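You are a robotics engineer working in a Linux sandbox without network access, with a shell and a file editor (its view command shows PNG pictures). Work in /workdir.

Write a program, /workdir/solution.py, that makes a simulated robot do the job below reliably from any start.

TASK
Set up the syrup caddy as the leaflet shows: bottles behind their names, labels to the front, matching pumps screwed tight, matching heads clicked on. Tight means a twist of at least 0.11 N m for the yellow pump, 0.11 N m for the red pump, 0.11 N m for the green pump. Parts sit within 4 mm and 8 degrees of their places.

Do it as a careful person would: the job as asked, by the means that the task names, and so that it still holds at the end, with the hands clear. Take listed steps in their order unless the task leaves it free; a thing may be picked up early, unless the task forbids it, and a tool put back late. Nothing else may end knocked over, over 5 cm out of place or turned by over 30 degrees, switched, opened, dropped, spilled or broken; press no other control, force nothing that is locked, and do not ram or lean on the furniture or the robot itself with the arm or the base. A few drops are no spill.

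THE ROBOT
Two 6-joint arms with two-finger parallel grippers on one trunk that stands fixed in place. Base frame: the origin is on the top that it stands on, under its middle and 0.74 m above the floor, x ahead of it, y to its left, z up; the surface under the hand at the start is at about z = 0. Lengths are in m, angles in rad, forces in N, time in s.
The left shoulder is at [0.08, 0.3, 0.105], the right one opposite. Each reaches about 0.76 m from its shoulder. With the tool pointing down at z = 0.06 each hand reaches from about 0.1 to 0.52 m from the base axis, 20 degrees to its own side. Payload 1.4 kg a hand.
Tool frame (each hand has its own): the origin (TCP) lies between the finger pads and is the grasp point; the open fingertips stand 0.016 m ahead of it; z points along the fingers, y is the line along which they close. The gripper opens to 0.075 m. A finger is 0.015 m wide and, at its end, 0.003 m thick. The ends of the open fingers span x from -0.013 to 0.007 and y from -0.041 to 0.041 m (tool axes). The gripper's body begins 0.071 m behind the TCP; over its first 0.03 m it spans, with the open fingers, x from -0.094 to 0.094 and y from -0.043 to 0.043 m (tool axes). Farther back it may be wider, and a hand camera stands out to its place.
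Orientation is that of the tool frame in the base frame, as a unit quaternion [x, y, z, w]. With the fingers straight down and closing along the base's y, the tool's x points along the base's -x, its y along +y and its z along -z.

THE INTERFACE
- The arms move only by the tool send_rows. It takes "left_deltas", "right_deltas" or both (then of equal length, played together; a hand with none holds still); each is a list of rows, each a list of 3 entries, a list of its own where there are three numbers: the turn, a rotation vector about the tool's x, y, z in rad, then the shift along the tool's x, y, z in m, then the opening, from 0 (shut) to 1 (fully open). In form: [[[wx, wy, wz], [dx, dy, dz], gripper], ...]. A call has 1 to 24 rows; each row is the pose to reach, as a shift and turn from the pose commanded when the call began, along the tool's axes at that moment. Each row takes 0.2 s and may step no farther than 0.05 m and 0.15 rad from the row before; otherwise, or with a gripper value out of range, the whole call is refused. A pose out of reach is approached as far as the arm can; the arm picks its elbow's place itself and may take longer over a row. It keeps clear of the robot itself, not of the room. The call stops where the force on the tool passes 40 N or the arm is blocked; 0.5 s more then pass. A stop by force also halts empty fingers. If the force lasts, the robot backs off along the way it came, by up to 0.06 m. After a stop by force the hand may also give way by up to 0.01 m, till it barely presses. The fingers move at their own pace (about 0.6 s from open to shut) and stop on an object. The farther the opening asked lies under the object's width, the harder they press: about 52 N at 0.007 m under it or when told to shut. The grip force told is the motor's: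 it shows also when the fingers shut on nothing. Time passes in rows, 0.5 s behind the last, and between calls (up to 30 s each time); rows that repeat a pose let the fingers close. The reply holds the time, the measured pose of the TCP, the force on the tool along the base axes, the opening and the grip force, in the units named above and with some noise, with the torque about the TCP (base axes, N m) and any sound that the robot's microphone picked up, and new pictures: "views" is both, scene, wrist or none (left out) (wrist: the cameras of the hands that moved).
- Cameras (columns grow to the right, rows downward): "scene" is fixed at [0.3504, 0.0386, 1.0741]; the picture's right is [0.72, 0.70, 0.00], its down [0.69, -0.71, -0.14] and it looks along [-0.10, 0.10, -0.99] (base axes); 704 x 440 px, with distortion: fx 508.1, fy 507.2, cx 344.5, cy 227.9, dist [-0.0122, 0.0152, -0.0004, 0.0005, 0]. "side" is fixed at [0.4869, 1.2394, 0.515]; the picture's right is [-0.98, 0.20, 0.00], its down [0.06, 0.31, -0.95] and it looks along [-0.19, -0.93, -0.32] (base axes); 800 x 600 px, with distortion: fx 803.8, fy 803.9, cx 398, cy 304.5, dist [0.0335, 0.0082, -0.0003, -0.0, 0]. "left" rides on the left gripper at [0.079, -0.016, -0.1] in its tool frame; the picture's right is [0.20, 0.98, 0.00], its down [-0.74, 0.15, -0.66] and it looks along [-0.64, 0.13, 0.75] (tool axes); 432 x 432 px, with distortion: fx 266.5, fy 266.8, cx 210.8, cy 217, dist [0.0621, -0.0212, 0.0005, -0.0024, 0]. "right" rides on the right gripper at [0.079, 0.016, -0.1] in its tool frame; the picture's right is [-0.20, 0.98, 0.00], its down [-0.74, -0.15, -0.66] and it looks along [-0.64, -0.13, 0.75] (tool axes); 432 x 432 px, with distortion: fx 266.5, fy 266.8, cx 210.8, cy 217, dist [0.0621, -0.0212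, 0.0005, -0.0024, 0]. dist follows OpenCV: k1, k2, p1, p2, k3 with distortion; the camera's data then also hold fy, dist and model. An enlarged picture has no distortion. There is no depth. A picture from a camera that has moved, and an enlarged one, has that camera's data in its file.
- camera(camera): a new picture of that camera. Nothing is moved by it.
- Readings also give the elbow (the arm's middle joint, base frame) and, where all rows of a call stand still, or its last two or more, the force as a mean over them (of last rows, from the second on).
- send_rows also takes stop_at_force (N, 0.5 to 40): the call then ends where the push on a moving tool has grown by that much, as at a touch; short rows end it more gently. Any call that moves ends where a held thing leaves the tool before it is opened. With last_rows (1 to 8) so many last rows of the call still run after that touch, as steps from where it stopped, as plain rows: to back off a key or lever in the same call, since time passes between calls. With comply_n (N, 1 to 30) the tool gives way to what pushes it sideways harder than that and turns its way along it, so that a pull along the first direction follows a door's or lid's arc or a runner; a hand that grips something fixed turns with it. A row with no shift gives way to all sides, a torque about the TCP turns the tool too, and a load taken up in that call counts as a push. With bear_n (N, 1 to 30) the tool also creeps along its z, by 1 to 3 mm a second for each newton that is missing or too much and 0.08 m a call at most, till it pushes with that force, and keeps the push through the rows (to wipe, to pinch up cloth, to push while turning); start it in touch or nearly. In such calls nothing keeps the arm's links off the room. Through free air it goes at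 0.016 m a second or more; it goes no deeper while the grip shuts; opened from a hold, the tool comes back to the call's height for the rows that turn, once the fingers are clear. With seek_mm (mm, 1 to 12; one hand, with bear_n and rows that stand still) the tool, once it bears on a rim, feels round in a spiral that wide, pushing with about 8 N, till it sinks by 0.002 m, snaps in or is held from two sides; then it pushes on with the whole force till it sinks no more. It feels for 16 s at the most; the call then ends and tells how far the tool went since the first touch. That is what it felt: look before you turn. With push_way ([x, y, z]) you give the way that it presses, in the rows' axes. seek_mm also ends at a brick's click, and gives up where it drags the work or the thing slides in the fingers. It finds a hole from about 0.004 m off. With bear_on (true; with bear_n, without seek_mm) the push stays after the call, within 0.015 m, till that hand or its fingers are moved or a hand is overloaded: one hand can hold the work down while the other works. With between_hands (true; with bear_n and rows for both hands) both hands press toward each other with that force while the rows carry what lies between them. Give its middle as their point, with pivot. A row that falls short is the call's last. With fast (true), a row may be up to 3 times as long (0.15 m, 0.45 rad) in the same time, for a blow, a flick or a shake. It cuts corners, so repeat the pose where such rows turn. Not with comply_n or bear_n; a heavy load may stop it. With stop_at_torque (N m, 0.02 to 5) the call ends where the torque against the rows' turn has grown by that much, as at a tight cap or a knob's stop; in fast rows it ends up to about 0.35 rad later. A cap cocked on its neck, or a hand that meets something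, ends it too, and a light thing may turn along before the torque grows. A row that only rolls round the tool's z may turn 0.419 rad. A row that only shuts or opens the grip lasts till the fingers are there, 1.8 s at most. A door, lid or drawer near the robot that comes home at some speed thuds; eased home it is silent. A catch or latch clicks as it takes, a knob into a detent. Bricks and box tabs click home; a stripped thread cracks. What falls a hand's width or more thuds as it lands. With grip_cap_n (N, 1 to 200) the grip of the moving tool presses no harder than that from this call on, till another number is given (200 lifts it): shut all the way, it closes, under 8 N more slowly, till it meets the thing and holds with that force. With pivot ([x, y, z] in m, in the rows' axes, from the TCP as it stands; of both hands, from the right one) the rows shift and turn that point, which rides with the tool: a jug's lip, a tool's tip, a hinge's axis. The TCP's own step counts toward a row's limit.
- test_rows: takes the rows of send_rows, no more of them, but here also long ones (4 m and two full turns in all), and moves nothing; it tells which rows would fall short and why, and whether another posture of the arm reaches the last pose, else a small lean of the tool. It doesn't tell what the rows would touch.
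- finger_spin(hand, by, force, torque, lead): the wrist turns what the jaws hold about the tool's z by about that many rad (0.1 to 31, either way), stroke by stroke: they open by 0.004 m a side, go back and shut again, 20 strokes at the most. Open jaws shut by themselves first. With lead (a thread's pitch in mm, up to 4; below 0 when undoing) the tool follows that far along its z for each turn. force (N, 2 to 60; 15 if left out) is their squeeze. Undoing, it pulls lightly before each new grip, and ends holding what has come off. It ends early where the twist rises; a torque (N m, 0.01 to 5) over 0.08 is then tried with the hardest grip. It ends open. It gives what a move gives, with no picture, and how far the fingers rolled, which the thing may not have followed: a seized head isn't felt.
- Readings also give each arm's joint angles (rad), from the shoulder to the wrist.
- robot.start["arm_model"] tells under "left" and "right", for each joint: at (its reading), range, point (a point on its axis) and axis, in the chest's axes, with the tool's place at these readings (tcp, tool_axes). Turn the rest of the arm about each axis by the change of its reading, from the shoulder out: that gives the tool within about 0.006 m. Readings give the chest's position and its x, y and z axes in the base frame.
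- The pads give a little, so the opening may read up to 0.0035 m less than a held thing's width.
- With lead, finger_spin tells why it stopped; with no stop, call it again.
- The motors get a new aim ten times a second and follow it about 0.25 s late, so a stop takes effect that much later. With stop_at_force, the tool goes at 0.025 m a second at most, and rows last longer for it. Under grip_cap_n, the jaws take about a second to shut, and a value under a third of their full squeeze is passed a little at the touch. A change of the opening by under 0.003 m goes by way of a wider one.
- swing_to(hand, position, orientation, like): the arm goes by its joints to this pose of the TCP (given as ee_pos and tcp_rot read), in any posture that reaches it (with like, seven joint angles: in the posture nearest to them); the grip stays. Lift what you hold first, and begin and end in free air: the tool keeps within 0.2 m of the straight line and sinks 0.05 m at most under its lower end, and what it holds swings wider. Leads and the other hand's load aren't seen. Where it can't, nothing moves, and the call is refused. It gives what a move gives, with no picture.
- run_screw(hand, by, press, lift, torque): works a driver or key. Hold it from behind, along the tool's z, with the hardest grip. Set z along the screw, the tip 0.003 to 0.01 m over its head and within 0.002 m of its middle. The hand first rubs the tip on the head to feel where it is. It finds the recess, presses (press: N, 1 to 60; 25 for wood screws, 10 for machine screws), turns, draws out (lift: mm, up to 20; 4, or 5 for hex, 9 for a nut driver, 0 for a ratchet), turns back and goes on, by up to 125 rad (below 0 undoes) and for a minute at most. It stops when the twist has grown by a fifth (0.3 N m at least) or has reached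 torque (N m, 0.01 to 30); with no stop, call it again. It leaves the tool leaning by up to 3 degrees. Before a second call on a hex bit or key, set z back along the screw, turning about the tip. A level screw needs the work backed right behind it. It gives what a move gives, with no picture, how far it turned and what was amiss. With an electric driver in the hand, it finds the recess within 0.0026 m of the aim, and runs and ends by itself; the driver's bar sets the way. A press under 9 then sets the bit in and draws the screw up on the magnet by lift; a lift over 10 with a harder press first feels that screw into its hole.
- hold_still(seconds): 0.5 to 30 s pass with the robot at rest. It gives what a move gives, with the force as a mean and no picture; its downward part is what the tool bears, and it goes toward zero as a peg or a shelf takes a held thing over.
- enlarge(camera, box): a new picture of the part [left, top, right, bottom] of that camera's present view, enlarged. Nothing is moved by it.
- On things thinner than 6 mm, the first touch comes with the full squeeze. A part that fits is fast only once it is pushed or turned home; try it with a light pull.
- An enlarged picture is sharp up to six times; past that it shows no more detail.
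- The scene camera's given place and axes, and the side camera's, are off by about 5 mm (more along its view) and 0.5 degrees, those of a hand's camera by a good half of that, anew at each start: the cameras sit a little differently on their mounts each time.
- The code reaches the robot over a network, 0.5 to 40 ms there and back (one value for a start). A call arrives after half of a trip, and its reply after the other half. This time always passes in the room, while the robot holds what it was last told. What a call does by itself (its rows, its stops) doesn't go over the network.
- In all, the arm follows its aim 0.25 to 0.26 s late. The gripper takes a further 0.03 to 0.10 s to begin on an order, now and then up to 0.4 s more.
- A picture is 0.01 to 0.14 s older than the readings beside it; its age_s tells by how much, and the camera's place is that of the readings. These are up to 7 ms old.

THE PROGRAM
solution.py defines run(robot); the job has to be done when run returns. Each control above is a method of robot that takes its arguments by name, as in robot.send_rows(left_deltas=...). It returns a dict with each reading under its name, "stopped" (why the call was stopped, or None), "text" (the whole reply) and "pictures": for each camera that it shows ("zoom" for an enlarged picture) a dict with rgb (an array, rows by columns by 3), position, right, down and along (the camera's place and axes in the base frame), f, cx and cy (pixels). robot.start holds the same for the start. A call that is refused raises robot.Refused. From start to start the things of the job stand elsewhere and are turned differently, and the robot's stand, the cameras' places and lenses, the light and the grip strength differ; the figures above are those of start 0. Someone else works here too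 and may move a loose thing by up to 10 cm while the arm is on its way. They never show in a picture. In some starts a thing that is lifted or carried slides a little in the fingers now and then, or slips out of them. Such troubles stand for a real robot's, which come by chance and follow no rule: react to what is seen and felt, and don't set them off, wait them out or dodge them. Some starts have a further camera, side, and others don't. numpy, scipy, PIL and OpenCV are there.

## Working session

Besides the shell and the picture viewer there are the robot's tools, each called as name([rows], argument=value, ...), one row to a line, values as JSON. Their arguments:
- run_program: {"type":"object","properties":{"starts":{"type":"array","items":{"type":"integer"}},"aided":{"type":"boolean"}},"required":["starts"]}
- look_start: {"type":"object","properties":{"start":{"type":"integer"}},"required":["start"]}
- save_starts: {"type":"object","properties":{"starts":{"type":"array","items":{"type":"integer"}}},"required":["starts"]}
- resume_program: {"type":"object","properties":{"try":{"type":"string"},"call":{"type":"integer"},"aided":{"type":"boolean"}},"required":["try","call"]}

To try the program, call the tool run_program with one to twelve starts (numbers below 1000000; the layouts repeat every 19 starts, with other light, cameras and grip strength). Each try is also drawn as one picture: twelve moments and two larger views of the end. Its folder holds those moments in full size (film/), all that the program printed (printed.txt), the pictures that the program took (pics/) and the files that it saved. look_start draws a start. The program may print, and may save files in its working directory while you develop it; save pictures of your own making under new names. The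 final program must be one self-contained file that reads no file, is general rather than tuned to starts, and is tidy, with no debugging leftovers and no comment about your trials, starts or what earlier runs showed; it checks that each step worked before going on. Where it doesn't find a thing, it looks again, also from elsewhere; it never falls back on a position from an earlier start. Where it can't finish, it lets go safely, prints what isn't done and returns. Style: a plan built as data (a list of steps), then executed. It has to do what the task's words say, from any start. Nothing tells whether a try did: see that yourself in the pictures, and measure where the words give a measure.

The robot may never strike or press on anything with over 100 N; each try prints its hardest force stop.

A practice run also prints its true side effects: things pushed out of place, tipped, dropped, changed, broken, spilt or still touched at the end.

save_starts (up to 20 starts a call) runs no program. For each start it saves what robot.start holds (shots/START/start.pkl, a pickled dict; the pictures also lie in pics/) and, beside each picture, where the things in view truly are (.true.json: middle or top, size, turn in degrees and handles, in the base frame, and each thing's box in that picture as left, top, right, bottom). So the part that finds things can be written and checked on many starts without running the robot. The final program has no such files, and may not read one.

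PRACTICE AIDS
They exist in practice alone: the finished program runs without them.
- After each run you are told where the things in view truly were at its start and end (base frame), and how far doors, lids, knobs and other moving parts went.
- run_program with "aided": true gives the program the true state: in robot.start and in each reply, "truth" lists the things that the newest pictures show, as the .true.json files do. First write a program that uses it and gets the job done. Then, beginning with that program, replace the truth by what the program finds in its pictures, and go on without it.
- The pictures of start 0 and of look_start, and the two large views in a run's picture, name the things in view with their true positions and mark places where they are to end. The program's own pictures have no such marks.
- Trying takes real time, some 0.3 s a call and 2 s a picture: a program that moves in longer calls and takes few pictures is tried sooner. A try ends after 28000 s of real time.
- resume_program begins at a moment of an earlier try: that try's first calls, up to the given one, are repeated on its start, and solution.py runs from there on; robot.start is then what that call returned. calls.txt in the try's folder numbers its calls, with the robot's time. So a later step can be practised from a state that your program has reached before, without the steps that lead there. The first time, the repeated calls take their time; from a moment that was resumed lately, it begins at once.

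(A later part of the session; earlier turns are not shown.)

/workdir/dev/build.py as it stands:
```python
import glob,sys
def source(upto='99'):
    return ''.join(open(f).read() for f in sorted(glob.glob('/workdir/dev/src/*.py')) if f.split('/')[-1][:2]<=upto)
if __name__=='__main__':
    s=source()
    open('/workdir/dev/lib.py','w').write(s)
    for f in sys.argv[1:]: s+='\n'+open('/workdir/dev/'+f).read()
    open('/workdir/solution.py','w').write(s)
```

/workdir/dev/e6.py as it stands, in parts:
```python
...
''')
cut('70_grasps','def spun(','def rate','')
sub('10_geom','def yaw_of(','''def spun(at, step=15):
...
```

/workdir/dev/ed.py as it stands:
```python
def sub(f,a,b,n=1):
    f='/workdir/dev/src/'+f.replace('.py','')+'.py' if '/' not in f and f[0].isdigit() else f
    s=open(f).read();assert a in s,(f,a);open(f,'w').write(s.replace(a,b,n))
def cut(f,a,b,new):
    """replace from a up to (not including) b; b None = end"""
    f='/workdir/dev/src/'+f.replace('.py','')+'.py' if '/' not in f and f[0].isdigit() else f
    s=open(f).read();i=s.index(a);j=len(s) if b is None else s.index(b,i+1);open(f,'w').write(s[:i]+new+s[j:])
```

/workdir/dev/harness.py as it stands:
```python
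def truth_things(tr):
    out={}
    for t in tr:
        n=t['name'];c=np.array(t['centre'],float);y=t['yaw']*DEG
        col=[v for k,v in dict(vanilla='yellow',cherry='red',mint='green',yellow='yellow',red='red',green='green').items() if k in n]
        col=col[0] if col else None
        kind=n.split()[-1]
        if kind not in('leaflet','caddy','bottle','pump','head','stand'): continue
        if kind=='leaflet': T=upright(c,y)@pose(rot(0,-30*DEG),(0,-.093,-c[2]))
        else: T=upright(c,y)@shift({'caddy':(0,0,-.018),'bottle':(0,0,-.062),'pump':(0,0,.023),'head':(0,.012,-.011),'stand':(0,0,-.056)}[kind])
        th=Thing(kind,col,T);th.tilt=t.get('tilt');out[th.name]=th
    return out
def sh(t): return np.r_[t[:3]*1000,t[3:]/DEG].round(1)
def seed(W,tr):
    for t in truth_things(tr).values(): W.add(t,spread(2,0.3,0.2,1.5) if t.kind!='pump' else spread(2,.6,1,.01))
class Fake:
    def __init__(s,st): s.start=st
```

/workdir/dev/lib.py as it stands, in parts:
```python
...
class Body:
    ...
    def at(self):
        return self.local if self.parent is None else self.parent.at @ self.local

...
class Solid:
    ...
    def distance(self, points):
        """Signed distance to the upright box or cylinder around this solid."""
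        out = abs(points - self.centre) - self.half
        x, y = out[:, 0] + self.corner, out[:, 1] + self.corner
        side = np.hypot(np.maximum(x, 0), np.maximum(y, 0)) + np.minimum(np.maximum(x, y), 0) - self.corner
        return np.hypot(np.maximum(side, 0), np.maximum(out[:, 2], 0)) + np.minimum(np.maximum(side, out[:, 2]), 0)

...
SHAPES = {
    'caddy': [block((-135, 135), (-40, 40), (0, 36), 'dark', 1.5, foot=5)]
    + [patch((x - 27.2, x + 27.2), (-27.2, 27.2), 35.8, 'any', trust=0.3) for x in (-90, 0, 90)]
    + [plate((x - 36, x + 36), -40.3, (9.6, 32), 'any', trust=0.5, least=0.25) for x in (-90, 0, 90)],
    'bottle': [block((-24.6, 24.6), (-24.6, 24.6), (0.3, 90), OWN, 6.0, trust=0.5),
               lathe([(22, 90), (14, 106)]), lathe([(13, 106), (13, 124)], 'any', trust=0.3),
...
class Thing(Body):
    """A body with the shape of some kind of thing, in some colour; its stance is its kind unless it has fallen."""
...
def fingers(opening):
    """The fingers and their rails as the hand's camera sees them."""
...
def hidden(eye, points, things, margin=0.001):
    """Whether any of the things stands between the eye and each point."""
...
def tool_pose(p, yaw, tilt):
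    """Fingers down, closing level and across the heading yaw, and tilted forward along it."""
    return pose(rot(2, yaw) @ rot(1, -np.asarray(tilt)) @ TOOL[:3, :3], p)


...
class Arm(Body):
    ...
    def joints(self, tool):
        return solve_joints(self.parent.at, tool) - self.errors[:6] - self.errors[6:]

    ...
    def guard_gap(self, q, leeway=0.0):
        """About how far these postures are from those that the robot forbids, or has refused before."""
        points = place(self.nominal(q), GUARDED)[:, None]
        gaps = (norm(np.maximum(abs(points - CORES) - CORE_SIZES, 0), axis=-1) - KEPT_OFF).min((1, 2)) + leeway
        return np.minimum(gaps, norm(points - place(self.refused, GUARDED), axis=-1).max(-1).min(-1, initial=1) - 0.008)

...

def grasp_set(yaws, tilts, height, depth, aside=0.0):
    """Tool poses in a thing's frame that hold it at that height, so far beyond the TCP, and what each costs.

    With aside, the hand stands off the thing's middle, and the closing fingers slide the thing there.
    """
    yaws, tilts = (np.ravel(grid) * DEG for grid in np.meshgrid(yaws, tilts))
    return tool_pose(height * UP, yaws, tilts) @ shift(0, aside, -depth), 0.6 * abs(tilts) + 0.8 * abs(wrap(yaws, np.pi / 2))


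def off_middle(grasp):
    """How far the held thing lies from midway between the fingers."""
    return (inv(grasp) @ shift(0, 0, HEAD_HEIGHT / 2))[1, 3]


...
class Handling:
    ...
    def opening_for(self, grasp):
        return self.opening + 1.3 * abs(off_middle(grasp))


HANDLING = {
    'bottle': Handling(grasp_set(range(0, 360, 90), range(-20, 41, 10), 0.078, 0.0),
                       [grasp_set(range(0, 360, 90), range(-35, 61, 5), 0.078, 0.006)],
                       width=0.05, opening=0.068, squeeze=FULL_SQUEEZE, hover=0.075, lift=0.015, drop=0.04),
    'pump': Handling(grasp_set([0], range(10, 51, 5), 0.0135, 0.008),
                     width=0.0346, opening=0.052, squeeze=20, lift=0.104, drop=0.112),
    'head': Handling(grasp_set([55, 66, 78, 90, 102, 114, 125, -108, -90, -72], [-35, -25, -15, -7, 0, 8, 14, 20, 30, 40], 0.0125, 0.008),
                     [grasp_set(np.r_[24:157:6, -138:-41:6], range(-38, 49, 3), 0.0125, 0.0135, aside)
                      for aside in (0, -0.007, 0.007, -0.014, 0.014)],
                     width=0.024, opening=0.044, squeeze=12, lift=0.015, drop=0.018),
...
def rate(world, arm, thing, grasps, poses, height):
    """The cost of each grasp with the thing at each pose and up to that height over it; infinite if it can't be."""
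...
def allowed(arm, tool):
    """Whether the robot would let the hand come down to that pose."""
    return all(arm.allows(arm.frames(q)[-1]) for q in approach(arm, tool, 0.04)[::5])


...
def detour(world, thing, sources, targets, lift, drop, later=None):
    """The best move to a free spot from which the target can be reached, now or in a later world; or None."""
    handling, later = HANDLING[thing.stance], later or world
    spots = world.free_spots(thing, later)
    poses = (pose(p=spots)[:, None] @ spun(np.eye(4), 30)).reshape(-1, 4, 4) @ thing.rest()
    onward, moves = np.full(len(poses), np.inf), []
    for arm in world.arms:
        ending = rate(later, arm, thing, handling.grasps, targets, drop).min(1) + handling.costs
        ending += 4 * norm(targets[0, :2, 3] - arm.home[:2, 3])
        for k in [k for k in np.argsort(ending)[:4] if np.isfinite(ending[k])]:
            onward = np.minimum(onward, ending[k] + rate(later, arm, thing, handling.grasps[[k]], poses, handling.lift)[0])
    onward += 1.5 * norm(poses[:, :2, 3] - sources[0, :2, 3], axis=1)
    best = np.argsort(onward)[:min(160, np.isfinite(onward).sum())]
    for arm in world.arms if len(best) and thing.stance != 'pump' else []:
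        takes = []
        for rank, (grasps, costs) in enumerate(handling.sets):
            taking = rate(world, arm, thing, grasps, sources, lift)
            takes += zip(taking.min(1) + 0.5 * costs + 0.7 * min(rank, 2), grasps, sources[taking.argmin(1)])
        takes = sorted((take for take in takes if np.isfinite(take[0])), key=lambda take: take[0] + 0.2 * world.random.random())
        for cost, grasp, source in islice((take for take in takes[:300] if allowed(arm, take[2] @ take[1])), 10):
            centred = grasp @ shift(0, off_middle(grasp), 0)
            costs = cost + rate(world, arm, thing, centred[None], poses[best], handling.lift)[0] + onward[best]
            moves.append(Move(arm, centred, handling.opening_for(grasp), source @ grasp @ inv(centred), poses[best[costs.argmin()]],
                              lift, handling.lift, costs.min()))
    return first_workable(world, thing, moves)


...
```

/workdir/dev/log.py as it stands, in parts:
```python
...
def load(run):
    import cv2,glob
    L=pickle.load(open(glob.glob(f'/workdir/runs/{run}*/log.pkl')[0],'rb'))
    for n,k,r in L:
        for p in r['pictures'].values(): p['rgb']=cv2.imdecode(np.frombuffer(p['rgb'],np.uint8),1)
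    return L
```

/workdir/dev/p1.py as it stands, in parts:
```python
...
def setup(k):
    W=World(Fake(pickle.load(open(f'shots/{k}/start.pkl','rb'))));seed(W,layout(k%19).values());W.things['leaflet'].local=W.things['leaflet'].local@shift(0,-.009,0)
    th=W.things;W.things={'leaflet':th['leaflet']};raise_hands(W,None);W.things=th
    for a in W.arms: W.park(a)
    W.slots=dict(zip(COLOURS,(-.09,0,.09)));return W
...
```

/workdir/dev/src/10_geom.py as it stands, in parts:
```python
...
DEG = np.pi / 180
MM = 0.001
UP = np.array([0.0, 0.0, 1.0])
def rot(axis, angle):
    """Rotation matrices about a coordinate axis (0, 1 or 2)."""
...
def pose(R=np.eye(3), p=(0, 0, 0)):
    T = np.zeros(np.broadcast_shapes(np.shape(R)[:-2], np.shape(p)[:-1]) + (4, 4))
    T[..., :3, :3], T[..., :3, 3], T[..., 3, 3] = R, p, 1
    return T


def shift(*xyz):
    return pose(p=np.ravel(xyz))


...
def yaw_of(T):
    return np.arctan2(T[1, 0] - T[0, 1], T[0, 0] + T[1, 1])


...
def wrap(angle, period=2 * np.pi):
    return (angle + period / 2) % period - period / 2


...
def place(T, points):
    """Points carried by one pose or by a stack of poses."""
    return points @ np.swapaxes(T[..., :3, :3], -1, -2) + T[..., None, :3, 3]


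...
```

```bash
cd /workdir/dev/src; sed -n 201,540p 80_job.py
```

```text
        survey(world)
    raise Trouble(f'the {name} does not stay upright')


def line_up(world, arm, thing, height, within, focus=None):
    """Bring the held thing exactly over its seat, watching both; gives a function for the poses over that seat."""
    def over(gap):
        at = raised(seat_pose(world, thing), gap)
        return upright(at[:3, 3], yaw_of(thing.at)) if thing.kind == 'pump' else at

    for _ in range(4):
        in_sight = arm.lens.inside(arm.lens.pixels(arm.camera.at, over(0.0)[:3, 3]), 12)
        see(world, arm, [thing, seat(world, thing)[0]] if in_sight else [thing], focus)
        miss = twist(thing.at, over(height))
        if slack(arm.joints(over(height) @ inv(thing.local))) < 0:
            raise Trouble(f'the arm does not reach with the {thing.name}')
        arm.settle(over(height), within, thing)
        if norm(miss[:3]) < 0.0025 and norm(miss[3:]) < 1.5 * DEG:
            break
    return over


def aim_at(world, points, normals=None):
    """Bring a hand to where its camera sees these points well; gives that arm."""
    for arm in sorted(world.arms, key=lambda arm: norm(points.mean(0) - arm.home[:3, 3])):
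        for far in (0.26, 0.36, 0.36):
            posture = world.viewpoint(arm, points, normals, far=far)
            if posture is not None:
                world.make_ready(arm)
                world.travel(arm, posture, FULL_OPENING)
                return arm
    raise Trouble('no hand gets a view')


def inspect(world, thing, points, normals):
    """Look at these points on a thing's sides."""
    see(world, aim_at(world, points, normals), [thing])


def free_hand(world, arm):
    """Put back what the hand holds, or leave it on what lies below, and raise the hand."""
    thing = world.load_of(arm)
    if thing and holds(arm, thing):
        spot, lift = thing.origin
        try:
            room = world.room(arm, arm.gap, load=thing, hold=thing.local)
            way_up = arm.joints(raised(arm.at, np.linspace(0, HANDLING[thing.stance].drop, 30)))
            way_up = way_up[:(slack(np.vstack([way_up, HIGHEST])) > 0).argmin()]
            if len(way_up):
                arm.follow(way_up[:np.minimum(room.clearance(way_up), 0.006).argmax() + 1], 0.01)
            return set_down(world, arm, thing, spot, lift)
        except Trouble:
            if thing.parent is arm:
                try:
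                    arm.follow(approach(arm, arm.at, min(-corners(thing)[:, 2].min(), 0) - 0.002), 0.005, False, stop_at_force=5)
                except Trouble:
                    pass
    if thing and thing.parent is arm:
        world.lose(thing)
    if thing or arm.asked < arm.gap - 0.002:
        arm.grip(min(arm.gap + 0.018, FULL_OPENING))
    if arm.at[2, 3] < 0.2:
        arm.follow(approach(arm, arm.at, 0.05), 0.02)


# ---------------------------------------------------------------- the steps of the job

THREAD_PITCH = 0.003
RUNNING_TWIST = 0.13
SEAL_TWIST = 0.12
FINAL_TWIST = 0.24
WRIST_FRICTION = 0.06
NOTCH, FINE_NOTCH = 7.5 * DEG, 2 * DEG


def raise_hands(world, _):
    """Draw both hands up from among the things, sidestepping where the leaflet stands over them."""
    search(world, world.scene, world.view('scene'), 'leaflet', world.robot_parts())
    along = np.linspace(0, 1, 25)[:, None]
    steps = [np.zeros(3)] + [rot(2, way) @ [length, 0, 0] for length in (0.04, 0.08, 0.12) for way in np.arange(12) * np.pi / 6]
    steps = [step for step in steps if all(step @ level(leaflet.at)[:3, 1] < 0.025 for leaflet in world.things.values())]
    for arm in world.arms:
        room = Room(arm, list(world.things.values()) + world.robot_parts(arm), arm.gap)
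        ways = [arm.eased(pose(p=along * step + along ** late * 0.08 * UP) @ arm.at) for step in steps for late in (1, 4)]
        gaps = np.minimum([room.clearance(way) for way in ways], 0.03)
        merits = gaps.mean(1) + 3 * np.minimum(gaps - gaps[:, :1], 0).min(1) - 0.00006 * np.arange(len(ways))
        arm.follow(ways[merits.argmax()], 0.02)


def find_everything(world, _):
    survey(world)
    for name in NAMES:
        world.need(name)


def read_names(world, name):
    """Learn from the caddy's plates which side is its front, and which bottle belongs where."""
    caddy = world.need(name)
    world.plates[:] = -1
    world.make_ready(world.nearest_arm(caddy))
    for _ in range(5):
        for side, hues in enumerate(world.plates):
            orders = [order for order in permutations(range(3)) if ((hues == order) | (hues < 0)).all()]
            if len(orders) == 1:
                world.turn_frame(caddy, side * np.pi)
                world.slots = {COLOURS[hue]: (k - 1) * SLOT_PITCH for k, hue in enumerate(orders[0])}
                return
        sides = [side for side in range(2) if (world.plates[side] == len(COLOURS)).sum() < 2] or [0, 1]
        frames = caddy.at @ pose(rot(2, np.array(sides) * np.pi))
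        points = place(frames, np.array([[x, -0.042, 0.021] for x in (-SLOT_PITCH, 0, SLOT_PITCH)]))
        inspect(world, caddy, points.reshape(-1, 3), np.repeat(-frames[:, :3, 1], 3, 0))
    raise Trouble('the names on the caddy could not be read')


def find_label(world, bottle, by_sight):
    """Turn the bottle's frame so that its front is the label: the face that shows it, or the last one left."""
    for _ in range(6):
        scores = world.faces[bottle.name]
        left = np.flatnonzero(~(scores < BLANK))
        if (scores > LABELLED).any() or len(left) == 1 and not by_sight:
            face = left[np.nan_to_num(scores[left]).argmax()]
            world.faces[bottle.name] = np.roll(scores, -face)
            return world.turn_frame(bottle, face * np.pi / 2)
        if not len(left):
            scores[:], left = np.nan, np.arange(4)
        frames = bottle.at @ pose(rot(2, left * np.pi / 2))
        points = place(frames, np.array([[x, -0.027, z] for x in (-0.012, 0.012) for z in (0.034, 0.072)]))
        inspect(world, bottle, points.reshape(-1, 3), np.repeat(-frames[:, :3, 1], 4, 0))
    raise Trouble(f'the label of the {bottle.name} could not be found')


def filled(world):
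    """The world as it will be with the bottles and pumps in the caddy."""
    later = copy.copy(world)
    later.things = {thing.name: thing.moved(thing.at) for thing in world.things.values()}
    for thing in [later.need(f'{colour} {kind}') for kind in ('bottle', 'pump') for colour in COLOURS]:
        thing.local = seat_pose(later, thing)
    return later


def free_head(world, name):
    """Move a head to open ground if the filled caddy would keep the hands from it."""
    head, later = ready_to_take(world, name), filled(world)
    if head.parent is None and not direct_move(later, later.things[name], *errand(later, head)):
        move = choose(world, lambda: detour(world, head, *errand(filled(world), head), filled(world)))
        if not move:
            raise Trouble(f'no hand can take the {name}')
        shift_aside(world, head, move)


def seated(world, thing):
    base, local = seat(world, thing)
    miss = twist(local, thing.local)
    return thing.parent is base and norm(miss[:3]) < 0.004 and norm(miss[3:5]) < 7 * DEG and (abs(miss[5]) < 7 * DEG or thing.kind == 'pump')


def check_seated(world, thing):
    if not seated(world, thing):
        raise Trouble(f'the {thing.name} does not sit right')


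def stand_bottle(world, name):
    bottle = ready_to_take(world, name)
    find_label(world, bottle, False)
    if not seated(world, bottle):
        arm = bring(world, bottle).arm
        for _ in range(3):
            over = line_up(world, arm, bottle, 0.034, 0.0006, corners(bottle))
            entered = lower(arm, bottle, over(0.018)) < 0.005 or feel_way(arm, bottle, over(0.021), 0.004, 5 * DEG) < 0.0035
            if entered and lower(arm, bottle, over(-0.002)) < 0.007:
                break
            lower(arm, bottle, over(0.038))
        else:
            raise Trouble(f'the {name} does not go into its pocket')
        let_go(world, arm, bottle, *seat(world, bottle))
        see(world, arm, [bottle])
    find_label(world, bottle, True)
    check_seated(world, bottle)


def insert_pump(world, name):
    pump = ready_to_take(world, name)
    if pump.parent is seat(world, pump)[0]:
        return
    arm = bring(world, pump).arm
    over = line_up(world, arm, pump, 0.106, 0.0012)
    if lower(arm, pump, over(0.04)) > 0.006:
        raise Trouble(f'the {name} does not go into the neck')
    for _ in range(3):
        see(world, arm, [pump])
        arm.settle(over(0.03), 0.0008, pump)
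        if lower(arm, pump, over(-0.002)) < 0.006 or feel_way(arm, pump, over(0.001), 0.003, 0) < 0.003:
            break
        lower(arm, pump, over(0.034))
    else:
        raise Trouble(f'the {name} does not come down on the neck')
    let_go(world, arm, pump, *seat(world, pump))
    see(world, arm, [pump])


def stroke_for(world, pump):
    """The arm and the grasp that turn the collar farthest, and the grasp's headings from first to last."""
    strokes = []
    for arm in world.arms:
        x, y, _ = pump.at[:3, 3] - arm.home[:3, 3]
        headings = np.arctan2(y, x) + np.arange(105, -106, -7.5) * DEG
        costs = rate(world, arm, pump, COLLAR_GRASPS, upright(pump.at[:3, 3] - 0.005 * UP, headings), 0.012)
        for k, able in enumerate(np.isfinite(costs)):
            runs = np.split(np.arange(len(able)), np.flatnonzero(np.diff(able)) + 1)
            strokes += [(len(run) - 4 * k - 20 * np.hypot(x, y), arm, COLLAR_GRASPS[k], headings[run])
                        for run in runs if able[run[0]] and len(run) > 4]
    if not strokes:
        raise Trouble(f'no hand can turn the {pump.name}')
    return max(strokes, key=lambda stroke: stroke[0])[1:]


def screw_pump(world, name):
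    """Turn the collar stroke by stroke, until it is down and resists the final twist."""
    pump, handling = world.need(name), HANDLING['pump']
    arm, grasp, headings = stroke_for(world, pump)
    first, span = headings[0], np.ptp(headings)

    def tools(turned):
        return raised(upright(pump.at[:3, 3], first - turned) @ grasp, -turned * THREAD_PITCH / (2 * np.pi))

    def felt():
        return arm.reply[f'{arm.hand}_wrist_torque'][2]

    def resists(start, end, step, torque):
        """Turn clockwise through this part of the stroke; tells whether the collar resisted with that twist."""
        path = [arm.straining(q, 2.0) for q in arm.joints(tools(np.linspace(start, end, 30)[1:]))]
        try:
            arm.follow(np.array(path), step, False, stop_at_torque=torque)
        except Trouble:
            if 'torque' not in (arm.reply['stopped'] or ''):
                raise
            return True
        return felt() > torque + WRIST_FRICTION

    world.make_ready(arm)
    world.travel(arm, approach(arm, tools(0.0), handling.hover)[-1], handling.opening)
    see(world, arm, [pump])
    arm.follow(approach(arm, tools(0.0), handling.hover)[::-1], 0.02)
    resisted, tight = False, False
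    for _ in range(int(7 * np.pi / span) + 3):
        world.belief.loosen(pump, spread(0.3, 1.0, 0.7, 0))
        see(world, arm, [pump])
        arm.settle(tools(0.0), 0.0008)
        last = resisted or pump.local[2, 3] < PUMP_TIGHT + 0.0008
        arm.grip(0.0, FULL_SQUEEZE if last else handling.squeeze)
        if not holds(arm, pump):
            raise Trouble(f'the fingers missed the {name}')
        if last:
            done, notch, resisted = 0.0, FINE_NOTCH, False
            while done + notch < span and not resisted:
                resisted, done = resists(done, done + notch, 0.007, FINAL_TWIST), done + notch
                notch = NOTCH if felt() < SEAL_TWIST else FINE_NOTCH
        else:
            resisted = resists(0, span, 0.018, RUNNING_TWIST)
        turned = (first - yaw_of(arm.at @ inv(grasp)) + 0.5) % (2 * np.pi) - 0.5
        say('   stroke', last, resisted, round(turned / DEG), round(pump.local[2, 3] * 1000, 1), round(lean_of(-arm.at) / DEG), arm.reply['stopped'] and 'stop', arm.reply[f'{arm.hand}_wrist_torque'][2])
        tight = last and resisted
        arm.grip(handling.opening)
        if not tight:
            arm.follow(arm.joints(tools(np.linspace(turned, 0, 30))), 0.02)
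        pump.local[2, 3] = max(pump.local[2, 3] - turned * THREAD_PITCH / (2 * np.pi), PUMP_TIGHT)
        if tight:
            break
    world.belief.loosen(pump, spread(0.3, 1.0, 0.7, 0))
    see(world, arm, [pump])
    arm.follow(approach(arm, arm.at, handling.hover), 0.02)
    if not tight or pump.local[2, 3] > PUMP_TIGHT + 0.002:
        raise Trouble(f'the {name} does not screw down tight')


def turn_head(world, head):
    """Turn a head that has clicked on askew until its spout points to the front."""
    handling, goal = HANDLING['head'], seat_pose(world, head)
    move = choose(world, lambda: direct_move(world, head, level(head.at)[None], goal[None], 0.03, 0.03))
    if not move:
        raise Trouble(f'no hand can turn the {head.name}')
    arm = move.arm
    close_in(world, head, move)
    ends = [upright(head.at[:3, 3], yaw_of(at)) for at in (head.at, goal)]
    try:
        arm.follow(arm.joints(between(*ends, turn=0.03) @ inv(ends[0]) @ arm.at), 0.006, False, stop_at_torque=0.1)
    finally:
        let_go(world, arm, head, *seat(world, head))
    see(world, arm, [head])


def click_head(world, name):
    head = ready_to_take(world, name)
    pump = seat(world, head)[0]
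    if head.parent is pump:
        around = place(head.at, np.array([[0.013, 0, 0], [0, 0.013, 0], [-0.013, 0, 0], [0, -0.013, 0]]))
        inspect(world, head, around, unit(around - head.at[:3, 3]))
        if head.local[2, 3] < HEAD_SEAT + 0.004:
            if not seated(world, head):
                turn_head(world, head)
            return check_seated(world, head)
    arm = bring(world, head).arm
    for force in (14, 18, 22):
        top = corners(pump)[corners(pump)[:, 2] > pump.at[2, 3] - 0.001]
        over = line_up(world, arm, head, 0.014, 0.0004, np.vstack([corners(head), top]))
        lower(arm, head, over(0.007))
        arm.grip(0.0)
        gap = lower(arm, head, over(0.0), force)
        say('   press', round(gap * 1000, 1), arm.heard)
        snapped = 'snap' in arm.heard
        lower(arm, head, over(0.0))
        if snapped:
            break
        lower(arm, head, over(0.016))
    else:
        raise Trouble(f'the {name} does not click on')
    let_go(world, arm, head, *seat(world, head))
    see(world, arm, [head])
    check_seated(world, head)


def check_caddy(world, _):
    """Look the finished caddy over from above; what has come loose is taken off the list of things done."""
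    survey(world)
    for colour in COLOURS:
        for kind in ('bottle', 'pump', 'head'):
            world.need(f'{colour} {kind}')
```

```bash
cd /workdir/dev; cat p12.py; echo ------; cat p1.py; echo ------; cat r51.py; echo -----; cat log.py
```

```text
from p1 import *
np.set_printoptions(precision=0)
W=setup(6);t=W.things['yellow head'];h=HANDLING['head'];print(t.at[:3,3]*1e3,yaw_of(t.at)/DEG)
for arm in W.arms:
  for aside in(0,-.007,.007,-.014,.014):
    Y,Ti=[x.ravel() for x in np.meshgrid(np.r_[-180:180:6],range(-38,49,3))]
    G=grasp_set(np.r_[-180:180:6],range(-38,49,3),.0125,.0135,aside)[0]
    c=rate(W,arm,t,G,t.at[None],.015)[:,0];ok=np.isfinite(c);q=arm.joints(t.at@G)
    print(arm.hand,aside,' '.join('y%d:t%d..%d(g%.0f c%.1f)'%(y,Ti[m].min(),Ti[m].max(),arm.guard_gap(q[m]).max()*1e3,c[m].min()) for y in np.unique(Y[ok]) for m in [ok&(Y==y)]))
o3=pickle.load(open('runs/026_start6/probe3.pkl','rb'))
for x in sorted([x for x in o3 if x[7]>=3 and abs(x[3])<9],key=lambda x:x[1]): print(x[0][0],np.array(x[1:8]))
------
import sys,pickle,time,copy,os;os.chdir('/workdir');sys.path.insert(0,'dev')
import lib
from lib import *
from lay import layout
exec(open('dev/harness.py').read())
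np.set_printoptions(precision=2,suppress=True,linewidth=170)
def f(m): return '---------' if m is None else '%s%.0f/%.1f'%(m.arm.hand[0],np.arcsin((m.grasp[:3,2]@np.cross(m.grasp[:3,1],UP)))/DEG,m.cost)+(lambda g:'(b%.0f)'%(g*1000) if g<.02 else '')(m.arm.guard_gap(m.arm.joints(m.source@m.grasp)[None])[0])+('o%.0f'%(m.opening*1e3) if .045<m.opening<.067 and m.opening!=.052 else '')
def follow(a,path,*x,**y): a.q=path[-1];a.correct(0)
Arm.follow=follow;World.make_ready=lambda W,a:W.trained.add(a);Arm.allows=lambda a,q:True;lib.search=lambda *a:None;World.view=lambda *a:None
def setup(k):
    W=World(Fake(pickle.load(open(f'shots/{k}/start.pkl','rb'))));seed(W,layout(k%19).values());W.things['leaflet'].local=W.things['leaflet'].local@shift(0,-.009,0)
    th=W.things;W.things={'leaflet':th['leaflet']};raise_hands(W,None);W.things=th
    for a in W.arms: W.park(a)
    W.slots=dict(zip(COLOURS,(-.09,0,.09)));return W
if __name__=='__main__':
  for k in map(int,sys.argv[1:]):
    W=setup(k);t0=time.time();S=['']
    def aside(W,t,m): S[0]+=' [%s %s]'%(t.name[0],f(m));t.local=m.target
    lib.shift_aside=aside
    for c in COLOURS:
        try: free_head(W,f'{c} head')
        except Trouble as e: S[0]+=str(e)
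    for kind in('bottle','pump','head'):
        S[0]+=' |'
        for c in COLOURS:
            t=W.things[f'{c} {kind}'];m=direct_move(W,t,*errand(W,t))
            if m is None:
                m=detour(W,t,*errand(W,t))
                if m: aside(W,t,m);m=direct_move(W,t,*errand(W,t))
            if kind=='head' or S[0][-1]==']' or m is None or m.cost>3: S[0]+=' '+f(m)
            t.local=raised(seat_pose(W,t),-.006*(kind=='pump'))
            if kind=='pump': a,g,h=stroke_for(W,t);S[0]+=' %s%.0f/%.0f'%(a.hand[0],lean_of(-g)/DEG,np.ptp(h)/DEG)
    print('%2d'%k,S[0],'%.0fs'%(time.time()-t0),flush=True)
------
from replay import *
np.set_printoptions(precision=0,suppress=True,linewidth=170)
def until(run,stop,src=None):
    L=load(run);G={'__name__':'x'};exec(compile(open(src or glob.glob(f'/workdir/runs/{run}*/solution.py')[0]).read(),'sol','exec'),G)
    R=Replay(L,stop);W=G['World'](G['Log'](R))
    try: G['execute'](W)
    except End: pass
    return G,W,L
if __name__=='__main__':
    G,W,L=until('022_start51',25);globals().update({k:v for k,v in G.items() if k[:2]!='__'});np.set_printoptions(precision=0)
    a=W.arms[1];tr=truth_things(L[0][2]['truth']);print(sh(twist(tr['leaflet'].at,W.things['leaflet'].at)),[t for t in L[0][2]['truth'] if 'leaflet' in t['name']])
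    print([(i,L[i][0],list(L[i][1])[0]) for i in range(22,28)],a.q/DEG)
    room=Room(a,[W.things['leaflet']],.075);r2=W.room(a,.075)
    for w,d,g in L[26][1]['right_deltas'][:14]:
        T=a.aim@pose(Rotation.from_rotvec(w).as_matrix(),d);q=solve_joints(a.home,T);print(T[:3,3]*1e3,q/DEG,room.clearance(q[None])*1e3,r2.clearance(q[None])*1e3)
    print(L[26][2]['right_force'],L[26][2]['right_wrist_torque'])
-----
import pickle,numpy as np
np.set_printoptions(precision=2,suppress=True,linewidth=170)
class Log:
    def __init__(s,robot): s.r=robot;s.L=[('start',{},s.strip(robot.start))];s.Refused=robot.Refused;s.start=robot.start;s.n=0;s.tag=None
    def strip(s,r):
        import cv2
        r=dict(r)
        r['pictures']={c:{k:(cv2.imencode('.png',v)[1].tobytes() if k=='rgb' else v) for k,v in p.items()} for c,p in r.get('pictures',{}).items()}
        return r
    def __getattr__(s,n):
        def f(**k):
            r=getattr(s.r,n)(**k);s.L.append((n,dict(k,tag=s.tag),s.strip(r)));return r
        return f
    def save(s): pickle.dump(s.L,open('log.pkl','wb'))
def load(run):
    import cv2,glob
    L=pickle.load(open(glob.glob(f'/workdir/runs/{run}*/log.pkl')[0],'rb'))
    for n,k,r in L:
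        for p in r['pictures'].values(): p['rgb']=cv2.imdecode(np.frombuffer(p['rgb'],np.uint8),1)
    return L
```

```bash
cd /workdir/dev; python3 build.py log.py harness.py r2.py; cat > p15.py <<'E'
from p1 import *
np.set_printoptions(precision=0)
W=setup(6);t=W.things['yellow head'];h=HANDLING['head'];print(t.at[:3,3]*1e3,yaw_of(t.at)/DEG)
spout=SHAPES['head'][1]
def spoutgap(G,opening):
    jaw=np.mgrid[-6.2:6.3:4j,0:3:2j,16:-4:6j].reshape(3,-1).T*MM+[0,opening/2,0]
    jaw=np.vstack([jaw,jaw*[1,-1,1]])
    P=place(G,jaw)
    return np.min([spout.distance((P+[0,0,z]).reshape(-1,3)).reshape(len(G),-1).min(1) for z in (0,.004,.008)],0)
for arm in W.arms:
 for lean in (0,-5,5):
  for back in (0,.003):
   for aside in(0,-.007,.007,-.011,.011,-.014,.014):
    Y,Ti=[x.ravel() for x in np.meshgrid(np.r_[-180:180:4],range(-38,49,3))]
    G=tool_pose(.0125*UP,Y*DEG,Ti*DEG)@pose(rot(0,lean*DEG))@pose(p=np.c_[-back*np.sign(np.sin(Y*DEG)),0*Y+aside,0*Y-.0135])
    sg=spoutgap(G,h.opening_for(G[0]));k=sg>.002;G,Y,Ti,sg=G[k],Y[k],Ti[k],sg[k]
    c=rate(W,arm,t,G,t.at[None],.015)[:,0];ok=np.isfinite(c);q=arm.joints(t.at@G)
    if ok.any(): print(arm.hand,lean,back,aside,' '.join('y%d:t%d..%d(g%.0f c%.1f s%.0f)'%(y,Ti[m].min(),Ti[m].max(),arm.guard_gap(q[m]).max()*1e3,c[m].min(),sg[m].min()*1e3) for y in np.unique(Y[ok])[-2:] for m in [ok&(Y==y)]))
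E
python3 p15.py; python3 - <<'E'
import pickle,numpy as np
np.set_printoptions(precision=0,suppress=True,linewidth=170)
o3=pickle.load(open('/workdir/runs/026_start6/probe3.pkl','rb'))
print(len(o3),o3[0][:8])
E
grep -n "probe3" -B12 -A3 r5.py | head -60
```

```text
[134. 225.   0.] -172.0
left -5 0.003 -0.011 y148:t-17..-8(g2 c1.6 s3)
left -5 0.003 -0.014 y144:t-14..-11(g-4 c1.8 s4) y148:t-17..-5(g3 c1.5 s2)
left 5 0 0 y52:t-32..-26(g-10 c2.1 s10) y56:t-32..-20(g-7 c2.3 s11)
left 5 0.003 0 y56:t-32..-20(g-6 c2.1 s13) y60:t-14..-14(g-15 c2.5 s14)
right 0 0 0 y-40:t34..37(g-0 c2.1 s5) y-36:t37..37(g-0 c2.2 s4)
right 0 0 -0.007 y-44:t37..37(g0 c2.1 s15) y-40:t37..37(g-0 c2.2 s13)
right 0 0 0.007 y-40:t34..37(g0 c1.9 s4) y-36:t34..37(g1 c2.0 s2)
right 0 0 -0.011 y-48:t37..37(g1 c2.0 s21) y-44:t37..37(g0 c2.1 s19)
right 0 0 0.011 y-44:t34..37(g0 c1.8 s4) y-40:t34..37(g1 c1.8 s3)
right 0 0 -0.014 y-48:t37..37(g1 c2.0 s20) y-44:t37..37(g1 c2.1 s21)
right 0 0 0.014 y-44:t34..37(g1 c1.8 s3) y-40:t34..37(g1 c1.8 s2)
right 0 0.003 0 y-40:t34..37(g2 c2.0 s7) y-36:t37..37(g2 c2.1 s6)
right 0 0.003 -0.007 y-44:t34..37(g2 c2.0 s17) y-40:t37..37(g2 c2.1 s15)
right 0 0.003 0.007 y-36:t34..37(g3 c1.9 s4) y-32:t37..37(g3 c2.1 s3)
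right 0 0.003 -0.011 y-48:t34..37(g3 c1.9 s22) y-44:t37..37(g2 c2.1 s21)
right 0 0.003 0.011 y-36:t34..37(g3 c1.7 s4) y-32:t34..37(g3 c1.9 s2)
right 0 0.003 -0.014 y-48:t34..37(g3 c1.9 s21) y-44:t37..37(g3 c2.1 s21)
right 0 0.003 0.014 y-40:t31..37(g3 c1.6 s4) y-36:t31..37(g4 c1.6 s3)
right -5 0 0 y-52:t34..37(g0 c1.9 s9) y-48:t37..37(g0 c1.9 s7)
right -5 0 -0.007 y-56:t34..37(g2 c1.7 s19) y-52:t34..37(g1 c1.9 s17)
right -5 0 0.007 y-48:t34..37(g0 c1.8 s6) y-44:t37..37(g0 c1.8 s4)
right -5 0 -0.011 y-56:t34..37(g2 c1.7 s20) y-52:t37..37(g2 c2.0 s21)
right -5 0 0.011 y-48:t34..37(g0 c1.7 s5) y-44:t34..37(g0 c1.8 s3)
right -5 0 -0.014 y-56:t34..37(g3 c1.7 s19) y-52:t37..37(g2 c2.0 s20)
right -5 0 0.014 y-48:t34..37(g0 c1.7 s4) y-44:t34..40(g5 c1.7 s3)
right -5 0.003 0 y-52:t31..37(g3 c1.7 s10) y-48:t34..37(g2 c1.8 s9)
right -5 0.003 -0.007 y-52:t34..37(g3 c1.8 s19) y-48:t37..37(g3 c2.0 s17)
right -5 0.003 0.007 y-48:t34..37(g2 c1.7 s7) y-44:t37..37(g2 c1.8 s6)
right -5 0.003 -0.011 y-56:t34..37(g4 c1.8 s21) y-52:t37..37(g4 c1.9 s21)
right -5 0.003 0.011 y-48:t31..37(g2 c1.7 s6) y-44:t34..37(g3 c1.7 s5)
right -5 0.003 -0.014 y-56:t34..37(g5 c1.8 s20) y-52:t37..37(g4 c1.9 s20)
right -5 0.003 0.014 y-44:t34..40(g7 c1.6 s4) y-40:t37..37(g3 c1.7 s3)
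right 5 0 0 y-36:t34..37(g0 c2.0 s5) y-32:t34..34(g-3 c2.2 s3)
right 5 0 -0.007 y-40:t34..37(g0 c2.2 s14) y-36:t37..37(g-0 c2.3 s12)
right 5 0 0.007 y-40:t31..37(g1 c1.7 s4) y-36:t31..37(g1 c1.7 s3)
right 5 0 -0.011 y-44:t34..37(g0 c2.1 s21) y-40:t37..37(g0 c2.2 s19)
right 5 0 0.011 y-40:t31..37(g1 c1.7 s3) y-36:t31..37(g2 c1.7 s2)
right 5 0 -0.014 y-44:t37..37(g1 c2.1 s21) y-40:t37..37(g0 c2.2 s21)
right 5 0 0.014 y-44:t31..37(g1 c1.8 s4) y-40:t31..37(g2 c1.7 s3)
right 5 0.003 0 y-32:t34..34(g-1 c1.9 s5) y-28:t34..34(g-1 c2.1 s4)
right 5 0.003 -0.007 y-36:t34..34(g-2 c2.0 s14) y-32:t34..34(g-2 c2.4 s12)
right 5 0.003 0.007 y-32:t31..37(g4 c1.8 s4) y-28:t31..34(g0 c1.8 s3)
right 5 0.003 -0.011 y-44:t34..37(g3 c1.8 s22) y-40:t34..37(g2 c2.1 s21)
right 5 0.003 0.011 y-32:t31..37(g5 c1.8 s3) y-28:t37..37(g5 c2.1 s2)
right 5 0.003 -0.014 y-44:t34..37(g3 c2.0 s21) y-40:t37..37(g2 c2.2 s21)
right 5 0.003 0.014 y-36:t31..37(g5 c1.8 s4) y-32:t31..37(g5 c1.8 s3)
1000 ('left', np.float64(146.79749599875407), np.float64(-13.096600609283126), np.float64(-32.90216144091885), np.float64(0.0), np.float64(2.316674264452195), np.float64(8.22460981923509), 27)
14-            for a in(0,1):
15-                m=idx[(As[idx]!=0)==a];cl[m]=np.concatenate([W.room(arm,.044+.013*a,leeway=.1).clearance(q[c]) for c in np.array_split(m,20)])
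16-            idx=np.flatnonzero(cl>.001);g=arm.guard_gap(q[idx]);idx=idx[np.argsort(-g-rs.uniform(0,.03,len(g)))][:500];print(len(g))
17-            for i in idx:
18-                m=-1
19-                for d in range(0,30,3):
20-                    S=inv(arm.aim)@shift(np.array([-.7,.71,0])*d*MM)@T[i]
21-                    tx=robot.test_rows(**{arm.hand+'_deltas':[[Rotation.from_matrix(S[:3,:3]).as_rotvec().tolist(),S[:3,3].tolist(),.58]]})['text']
22-                    if 'no clear' in tx: break
23-                    m=d
24-                out.append((arm.hand,Y[i],Ti[i],Le[i],As[i]*1e3,cl[i]*1e3,arm.guard_gap(q[[i]])[0]*1e3,m,T[i],tx))
25-    except Exception: print(traceback.format_exc()[-300:])
26:    pickle.dump(out,open('probe3.pkl','wb'))
```

```bash
cd /workdir/dev; cat > p16.py <<'E'
from p1 import *
np.set_printoptions(precision=0)
o3=pickle.load(open('runs/026_start6/probe3.pkl','rb'))
for h in('left','right'):
    o=[x for x in o3 if x[0]==h];print(h,len(o),sum(x[7]>=0 for x in o))
    o=[x for x in o if x[7]>=0 and abs(x[3])<13]
    print(' | '.join('y%.0f t%.0f l%.0f a%.0f c%.0f g%.0f m%d'%tuple(x[1:8]) for x in sorted(o,key=lambda x:x[1])[::max(1,len(o)//40)]))
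E
python3 p16.py; sed -n 1,14p r5.py
```

```text
left 500 195
y140 t-18 l-9 a-10 c3 g2 m21 | y141 t-20 l-9 a-10 c1 g6 m21 | y142 t-18 l-12 a-10 c4 g6 m21 | y142 t-16 l-10 a-10 c5 g0 m21 | y143 t-11 l-11 a-10 c5 g-7 m21 | y146 t-14 l-6 a-10 c6 g-3 m24 | y148 t-16 l-3 a-10 c4 g-2 m27 | y149 t-5 l-10 a-10 c5 g-10 m24 | y150 t-1 l-10 a-10 c6 g-16 m24 | y151 t-9 l-6 a-10 c6 g-8 m27 | y152 t-14 l-5 a-10 c4 g-1 m27 | y152 t-8 l-11 a-10 c5 g-4 m27 | y155 t-11 l-11 a-10 c5 g2 m27 | y156 t-13 l-5 a-10 c1 g-0 m27 | y158 t-3 l-9 a-10 c6 g-8 m27 | y158 t-2 l-3 a-10 c4 g-15 m21 | y159 t5 l-10 a-10 c5 g-16 m15 | y159 t-6 l-12 a-10 c4 g-2 m27 | y159 t-2 l-10 a-10 c6 g-9 m24 | y160 t-7 l-7 a-10 c1 g-4 m27 | y163 t-0 l-10 a-10 c3 g-10 m18 | y173 t-8 l-3 a10 c2 g-16 m15
right 500 276
y-75 t39 l-8 a-10 c2 g6 m0 | y-73 t39 l-7 a-10 c3 g5 m0 | y-73 t38 l-7 a-10 c4 g4 m0 | y-71 t42 l-11 a-10 c1 g12 m6 | y-71 t42 l-6 a-10 c2 g9 m3 | y-69 t43 l-6 a-10 c2 g10 m3 | y-68 t38 l-5 a-10 c5 g4 m0 | y-68 t45 l-5 a0 c3 g9 m0 | y-68 t33 l-12 a-10 c4 g1 m3 | y-67 t47 l-9 a10 c3 g11 m0 | y-67 t47 l-3 a0 c1 g10 m0 | y-67 t47 l-9 a10 c3 g11 m0 | y-66 t38 l-12 a-10 c2 g7 m6 | y-66 t48 l6 a-10 c2 g11 m0 | y-66 t45 l-5 a0 c1 g10 m0 | y-64 t42 l-5 a0 c3 g6 m0 | y-63 t44 l-12 a10 c2 g10 m3 | y-63 t41 l0 a-10 c2 g5 m0 | y-62 t38 l-10 a-10 c3 g5 m6 | y-61 t44 l-5 a10 c5 g7 m0 | y-60 t43 l-4 a10 c6 g5 m0 | y-59 t46 l-5 a10 c1 g9 m3 | y-59 t48 l3 a10 c2 g10 m0 | y-56 t44 l4 a10 c3 g6 m0 | y-56 t32 l-6 a10 c7 g-7 m0 | y-55 t33 l-3 a-10 c6 g-3 m0 | y-55 t39 l1 a10 c5 g-0 m0 | y-55 t35 l-5 a10 c7 g-3 m0 | y-54 t36 l-2 a10 c7 g-3 m0 | y-54 t37 l-8 a-10 c3 g2 m6 | y-53 t35 l-8 a0 c6 g-2 m6 | y-52 t34 l-6 a0 c6 g-4 m3 | y-52 t36 l-6 a-10 c4 g1 m6 | y-52 t38 l-6 a-10 c2 g2 m9 | y-51 t36 l-5 a0 c4 g-1 m3 | y-51 t34 l-5 a-10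 c6 g-3 m3 | y-49 t36 l0 a10 c4 g-3 m3 | y-47 t34 l-6 a10 c7 g-4 m6 | y-46 t32 l-2 a0 c6 g-7 m3 | y-45 t33 l10 a10 c5 g-5 m0 | y-45 t37 l12 a-10 c2 g0 m3 | y-44 t35 l7 a10 c5 g-2 m6 | y-43 t35 l-0 a10 c6 g-3 m9 | y-34 t36 l13 a10 c4 g2 m12 | y-34 t36 l8 a0 c2 g-1 m12 | y-33 t37 l10 a0 c1 g1 m12 | y-32 t37 l10 a-10 c2 g0 m12 | y-29 t32 l11 a10 c4 g-2 m9 | y-28 t32 l10 a0 c5 g-5 m3 | y-27 t34 l13 a0 c3 g-1 m12 | y-27 t35 l6 a-10 c4 g-4 m6 | y-23 t34 l10 a10 c5 g0 m9 | y-19 t27 l12 a10 c4 g-5 m3 | y-18 t32 l12 a10 c4 g1 m9 | y-14 t34 l9 a10 c3 g1 m6 | y1 t22 l12 a10 c2 g-8 m6 | y145 t-18 l-13 a-10 c2 g8 m27 | y145 t-22 l-10 a-10 c2 g13 m27
import traceback
def say(*a): pass
def run(robot):
    W=World(robot);out=[];rs=np.random.default_rng(0)
    try:
        seed(W,robot.start['truth']);th=W.things;W.things={};raise_hands(W,None);W.things=th
        for a in W.arms: W.park(a)
        t=Thing('head','yellow',upright([.132,.237,0],-172*DEG)@shift(0,.012,0));W.things.pop('yellow head',None)
        W.travel(W.arms[0],np.array([.8,-.1,1,1.4,0,0]),.075,.15);W.travel(W.arms[1],np.array([.6,-.1,1,1.4,0,0]),.075,.15)
        for arm in W.arms:
            N=60000;Y,Ti,Le,As=rs.uniform(-180,180,N),rs.uniform(-45,60,N),rs.uniform(-35,35,N),rs.choice([0,-.01,.01],N)
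            G=tool_pose((.0125+abs(np.sin(Le*DEG))*(.012+abs(As)))[:,None]*UP,Y*DEG,Ti*DEG)@pose(rot(0,Le*DEG))@pose(p=np.c_[0*As,As,0*As-.0125]);T=t.at@G
            q=arm.joints(T);ok=(slack(q)>.04)&(q[:,2]>.6);ok[ok]=arm.guard_gap(q[ok])>-.04;idx=np.flatnonzero(ok);cl=np.zeros(N)
            for a in(0,1):
```

```bash
cd /workdir/dev; python3 - <<'E'
from ed import *
cut('70_grasps','def grasp_set','def off_middle','''def grasp_set(yaws, tilts, height, depth):
    """Tool poses in a thing's frame that hold it at that height, so far beyond the TCP, and what each costs."""
    yaws, tilts = (np.ravel(grid) * DEG for grid in np.meshgrid(yaws, tilts))
    return tool_pose(height * UP, yaws, tilts) @ shift(0, 0, -depth), 0.6 * abs(tilts) + 0.8 * abs(wrap(yaws, np.pi / 2))


def fingertip_set(lean, aside):
    """Grasps of a head by the very fingertips, drawn back from its spout and leaning sideways.

    With aside, the hand stands off the head's middle, and the closing fingers slide the head there.
    """
    grasps, costs = grasp_set(np.r_[24:157:4, -140:-27:4], range(-38, 49, 3), 0.0125, 0.0)
    return grasps @ pose(rot(0, lean * DEG)) @ pose(p=np.outer(np.sign(grasps[:, 1, 0]), [0.003, 0, 0]) + [0, aside, -0.0135]), costs


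def lands_on_spout(grasp, opening):
    """Whether the open fingers, coming down to this grasp of a head, would meet its spout."""
    spout = np.mgrid[-4:5:8, -36:-11:2, 19:20].reshape(3, -1).T * MM
    return hidden(-10 * UP, spout, [Thing('fingers', local=grasp, parts=fingers(opening))], 0.002).any()


''')
sub('70_grasps','''                     [grasp_set(np.r_[24:157:6, -138:-41:6], range(-38, 49, 3), 0.0125, 0.0135, aside)
                      for aside in (0, -0.007, 0.007, -0.014, 0.014)],''','''                     [fingertip_set(lean, aside) for lean in (0, -5, 5) for aside in (0, -0.007, 0.007, -0.013, 0.013)],''')
sub('70_grasps','''        for cost, grasp, source in islice((take for take in takes[:300] if allowed(arm, take[2] @ take[1])), 10):
''','''        takes = (take for take in takes if thing.stance != 'head' or not lands_on_spout(take[1], handling.opening_for(take[1])))
        for cost, grasp, source in islice((take for take in islice(takes, 300) if allowed(arm, take[2] @ take[1])), 10):
''')
E
python3 build.py log.py harness.py r2.py; cat > p17.py <<'E'
from p1 import *
np.set_printoptions(precision=0)
W=setup(6);t=W.things['yellow head'];h=HANDLING['head']
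print([lands_on_spout(g,.044) for g in h.grasps].count(True),len(h.grasps))
def d(g):
    x=-g[:3,0];T=g;y=np.arctan2(-T[0,1],T[1,1]);return 'y%.0f t%.0f l%.0f a%.0f'%(y/DEG,np.arcsin(T[:3,2]@[np.cos(y),np.sin(y),0])/DEG,np.arcsin(T[2,1])/DEG,off_middle(g)*1e3)
for arm in W.arms:
    takes=[];t0=time.time()
    for rank,(G,c) in enumerate(h.sets):
        r=rate(W,arm,t,G,t.at[None],.015)[:,0];takes+=zip(r+.5*c+.7*min(rank,2),G)
    takes=sorted([x for x in takes if np.isfinite(x[0])],key=lambda x:x[0]);n=len(takes)
    takes=[x for x in takes if not lands_on_spout(x[1],h.opening_for(x[1]))]
    print(arm.hand,n,len(takes),'%.1fs'%(time.time()-t0),' | '.join('%.1f %s'%(c,d(g)) for c,g in takes[:14]))
E
python3 p17.py; python3 p1.py 6 1 4 10 11 14 18
```

```text
0 100
left 34 12 3.3s 3.5 y143 t-14 l5 a13 | 3.9 y59 t-32 l-4 a0 | 3.9 y54 t-29 l-4 a0 | 4.0 y58 t-29 l-4 a0 | 4.0 y54 t-26 l-4 a0 | 4.0 y58 t-26 l-4 a0 | 4.1 y58 t-23 l-5 a0 | 4.1 y55 t-32 l-4 a0 | 4.1 y58 t-20 l-5 a0 | 4.2 y61 t-14 l-5 a0 | 4.3 y54 t-23 l-5 a0 | 4.3 y50 t-29 l-4 a0
right 608 597 2.3s 2.1 y-72 t40 l0 a-0 | 2.4 y-90 t40 l0 a0 | 2.5 y-64 t37 l0 a0 | 2.6 y-60 t37 l0 a0 | 2.6 y-64 t40 l0 a0 | 2.6 y-68 t34 l0 a0 | 2.6 y-68 t37 l0 a-0 | 2.6 y-64 t34 l0 a0 | 2.6 y-72 t34 l0 a-0 | 2.6 y-64 t43 l0 a0 | 2.7 y-60 t34 l0 a-0 | 2.7 y-68 t40 l0 a0 | 2.7 y-56 t34 l0 a0 | 2.7 y-72 t37 l0 a0
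 6  [y r40/5.5(b-3)] | | l0/210 l0/210 l0/210 | l14/2.1 l14/1.8 l14/1.5 18s
 1  | | r0/210 r0/210 r0/210 | r30/2.4 r20/2.0 r14/2.2 4s
 4  | | l0/210 l0/210 l0/210 | l14/2.9(b12) l14/2.8(b6) l14/3.6(b-4) 5s
10  | | l0/210 l0/210 l0/210 | l40/3.8(b10) l20/2.3 l40/2.8 4s
11  | | l0/210 l0/210 l0/210 | l20/2.3 l14/2.0 l14/1.9 4s
14  | [r l20/2.0] l10/1.6 | l8/195 l0/210 l0/210 | l20/2.8 l14/2.1 l14/3.3(b4) 6s
18  | | l0/210 l0/210 l0/210 | l40/3.0 l40/3.5(b8) l30/3.5(b12) 4s
```

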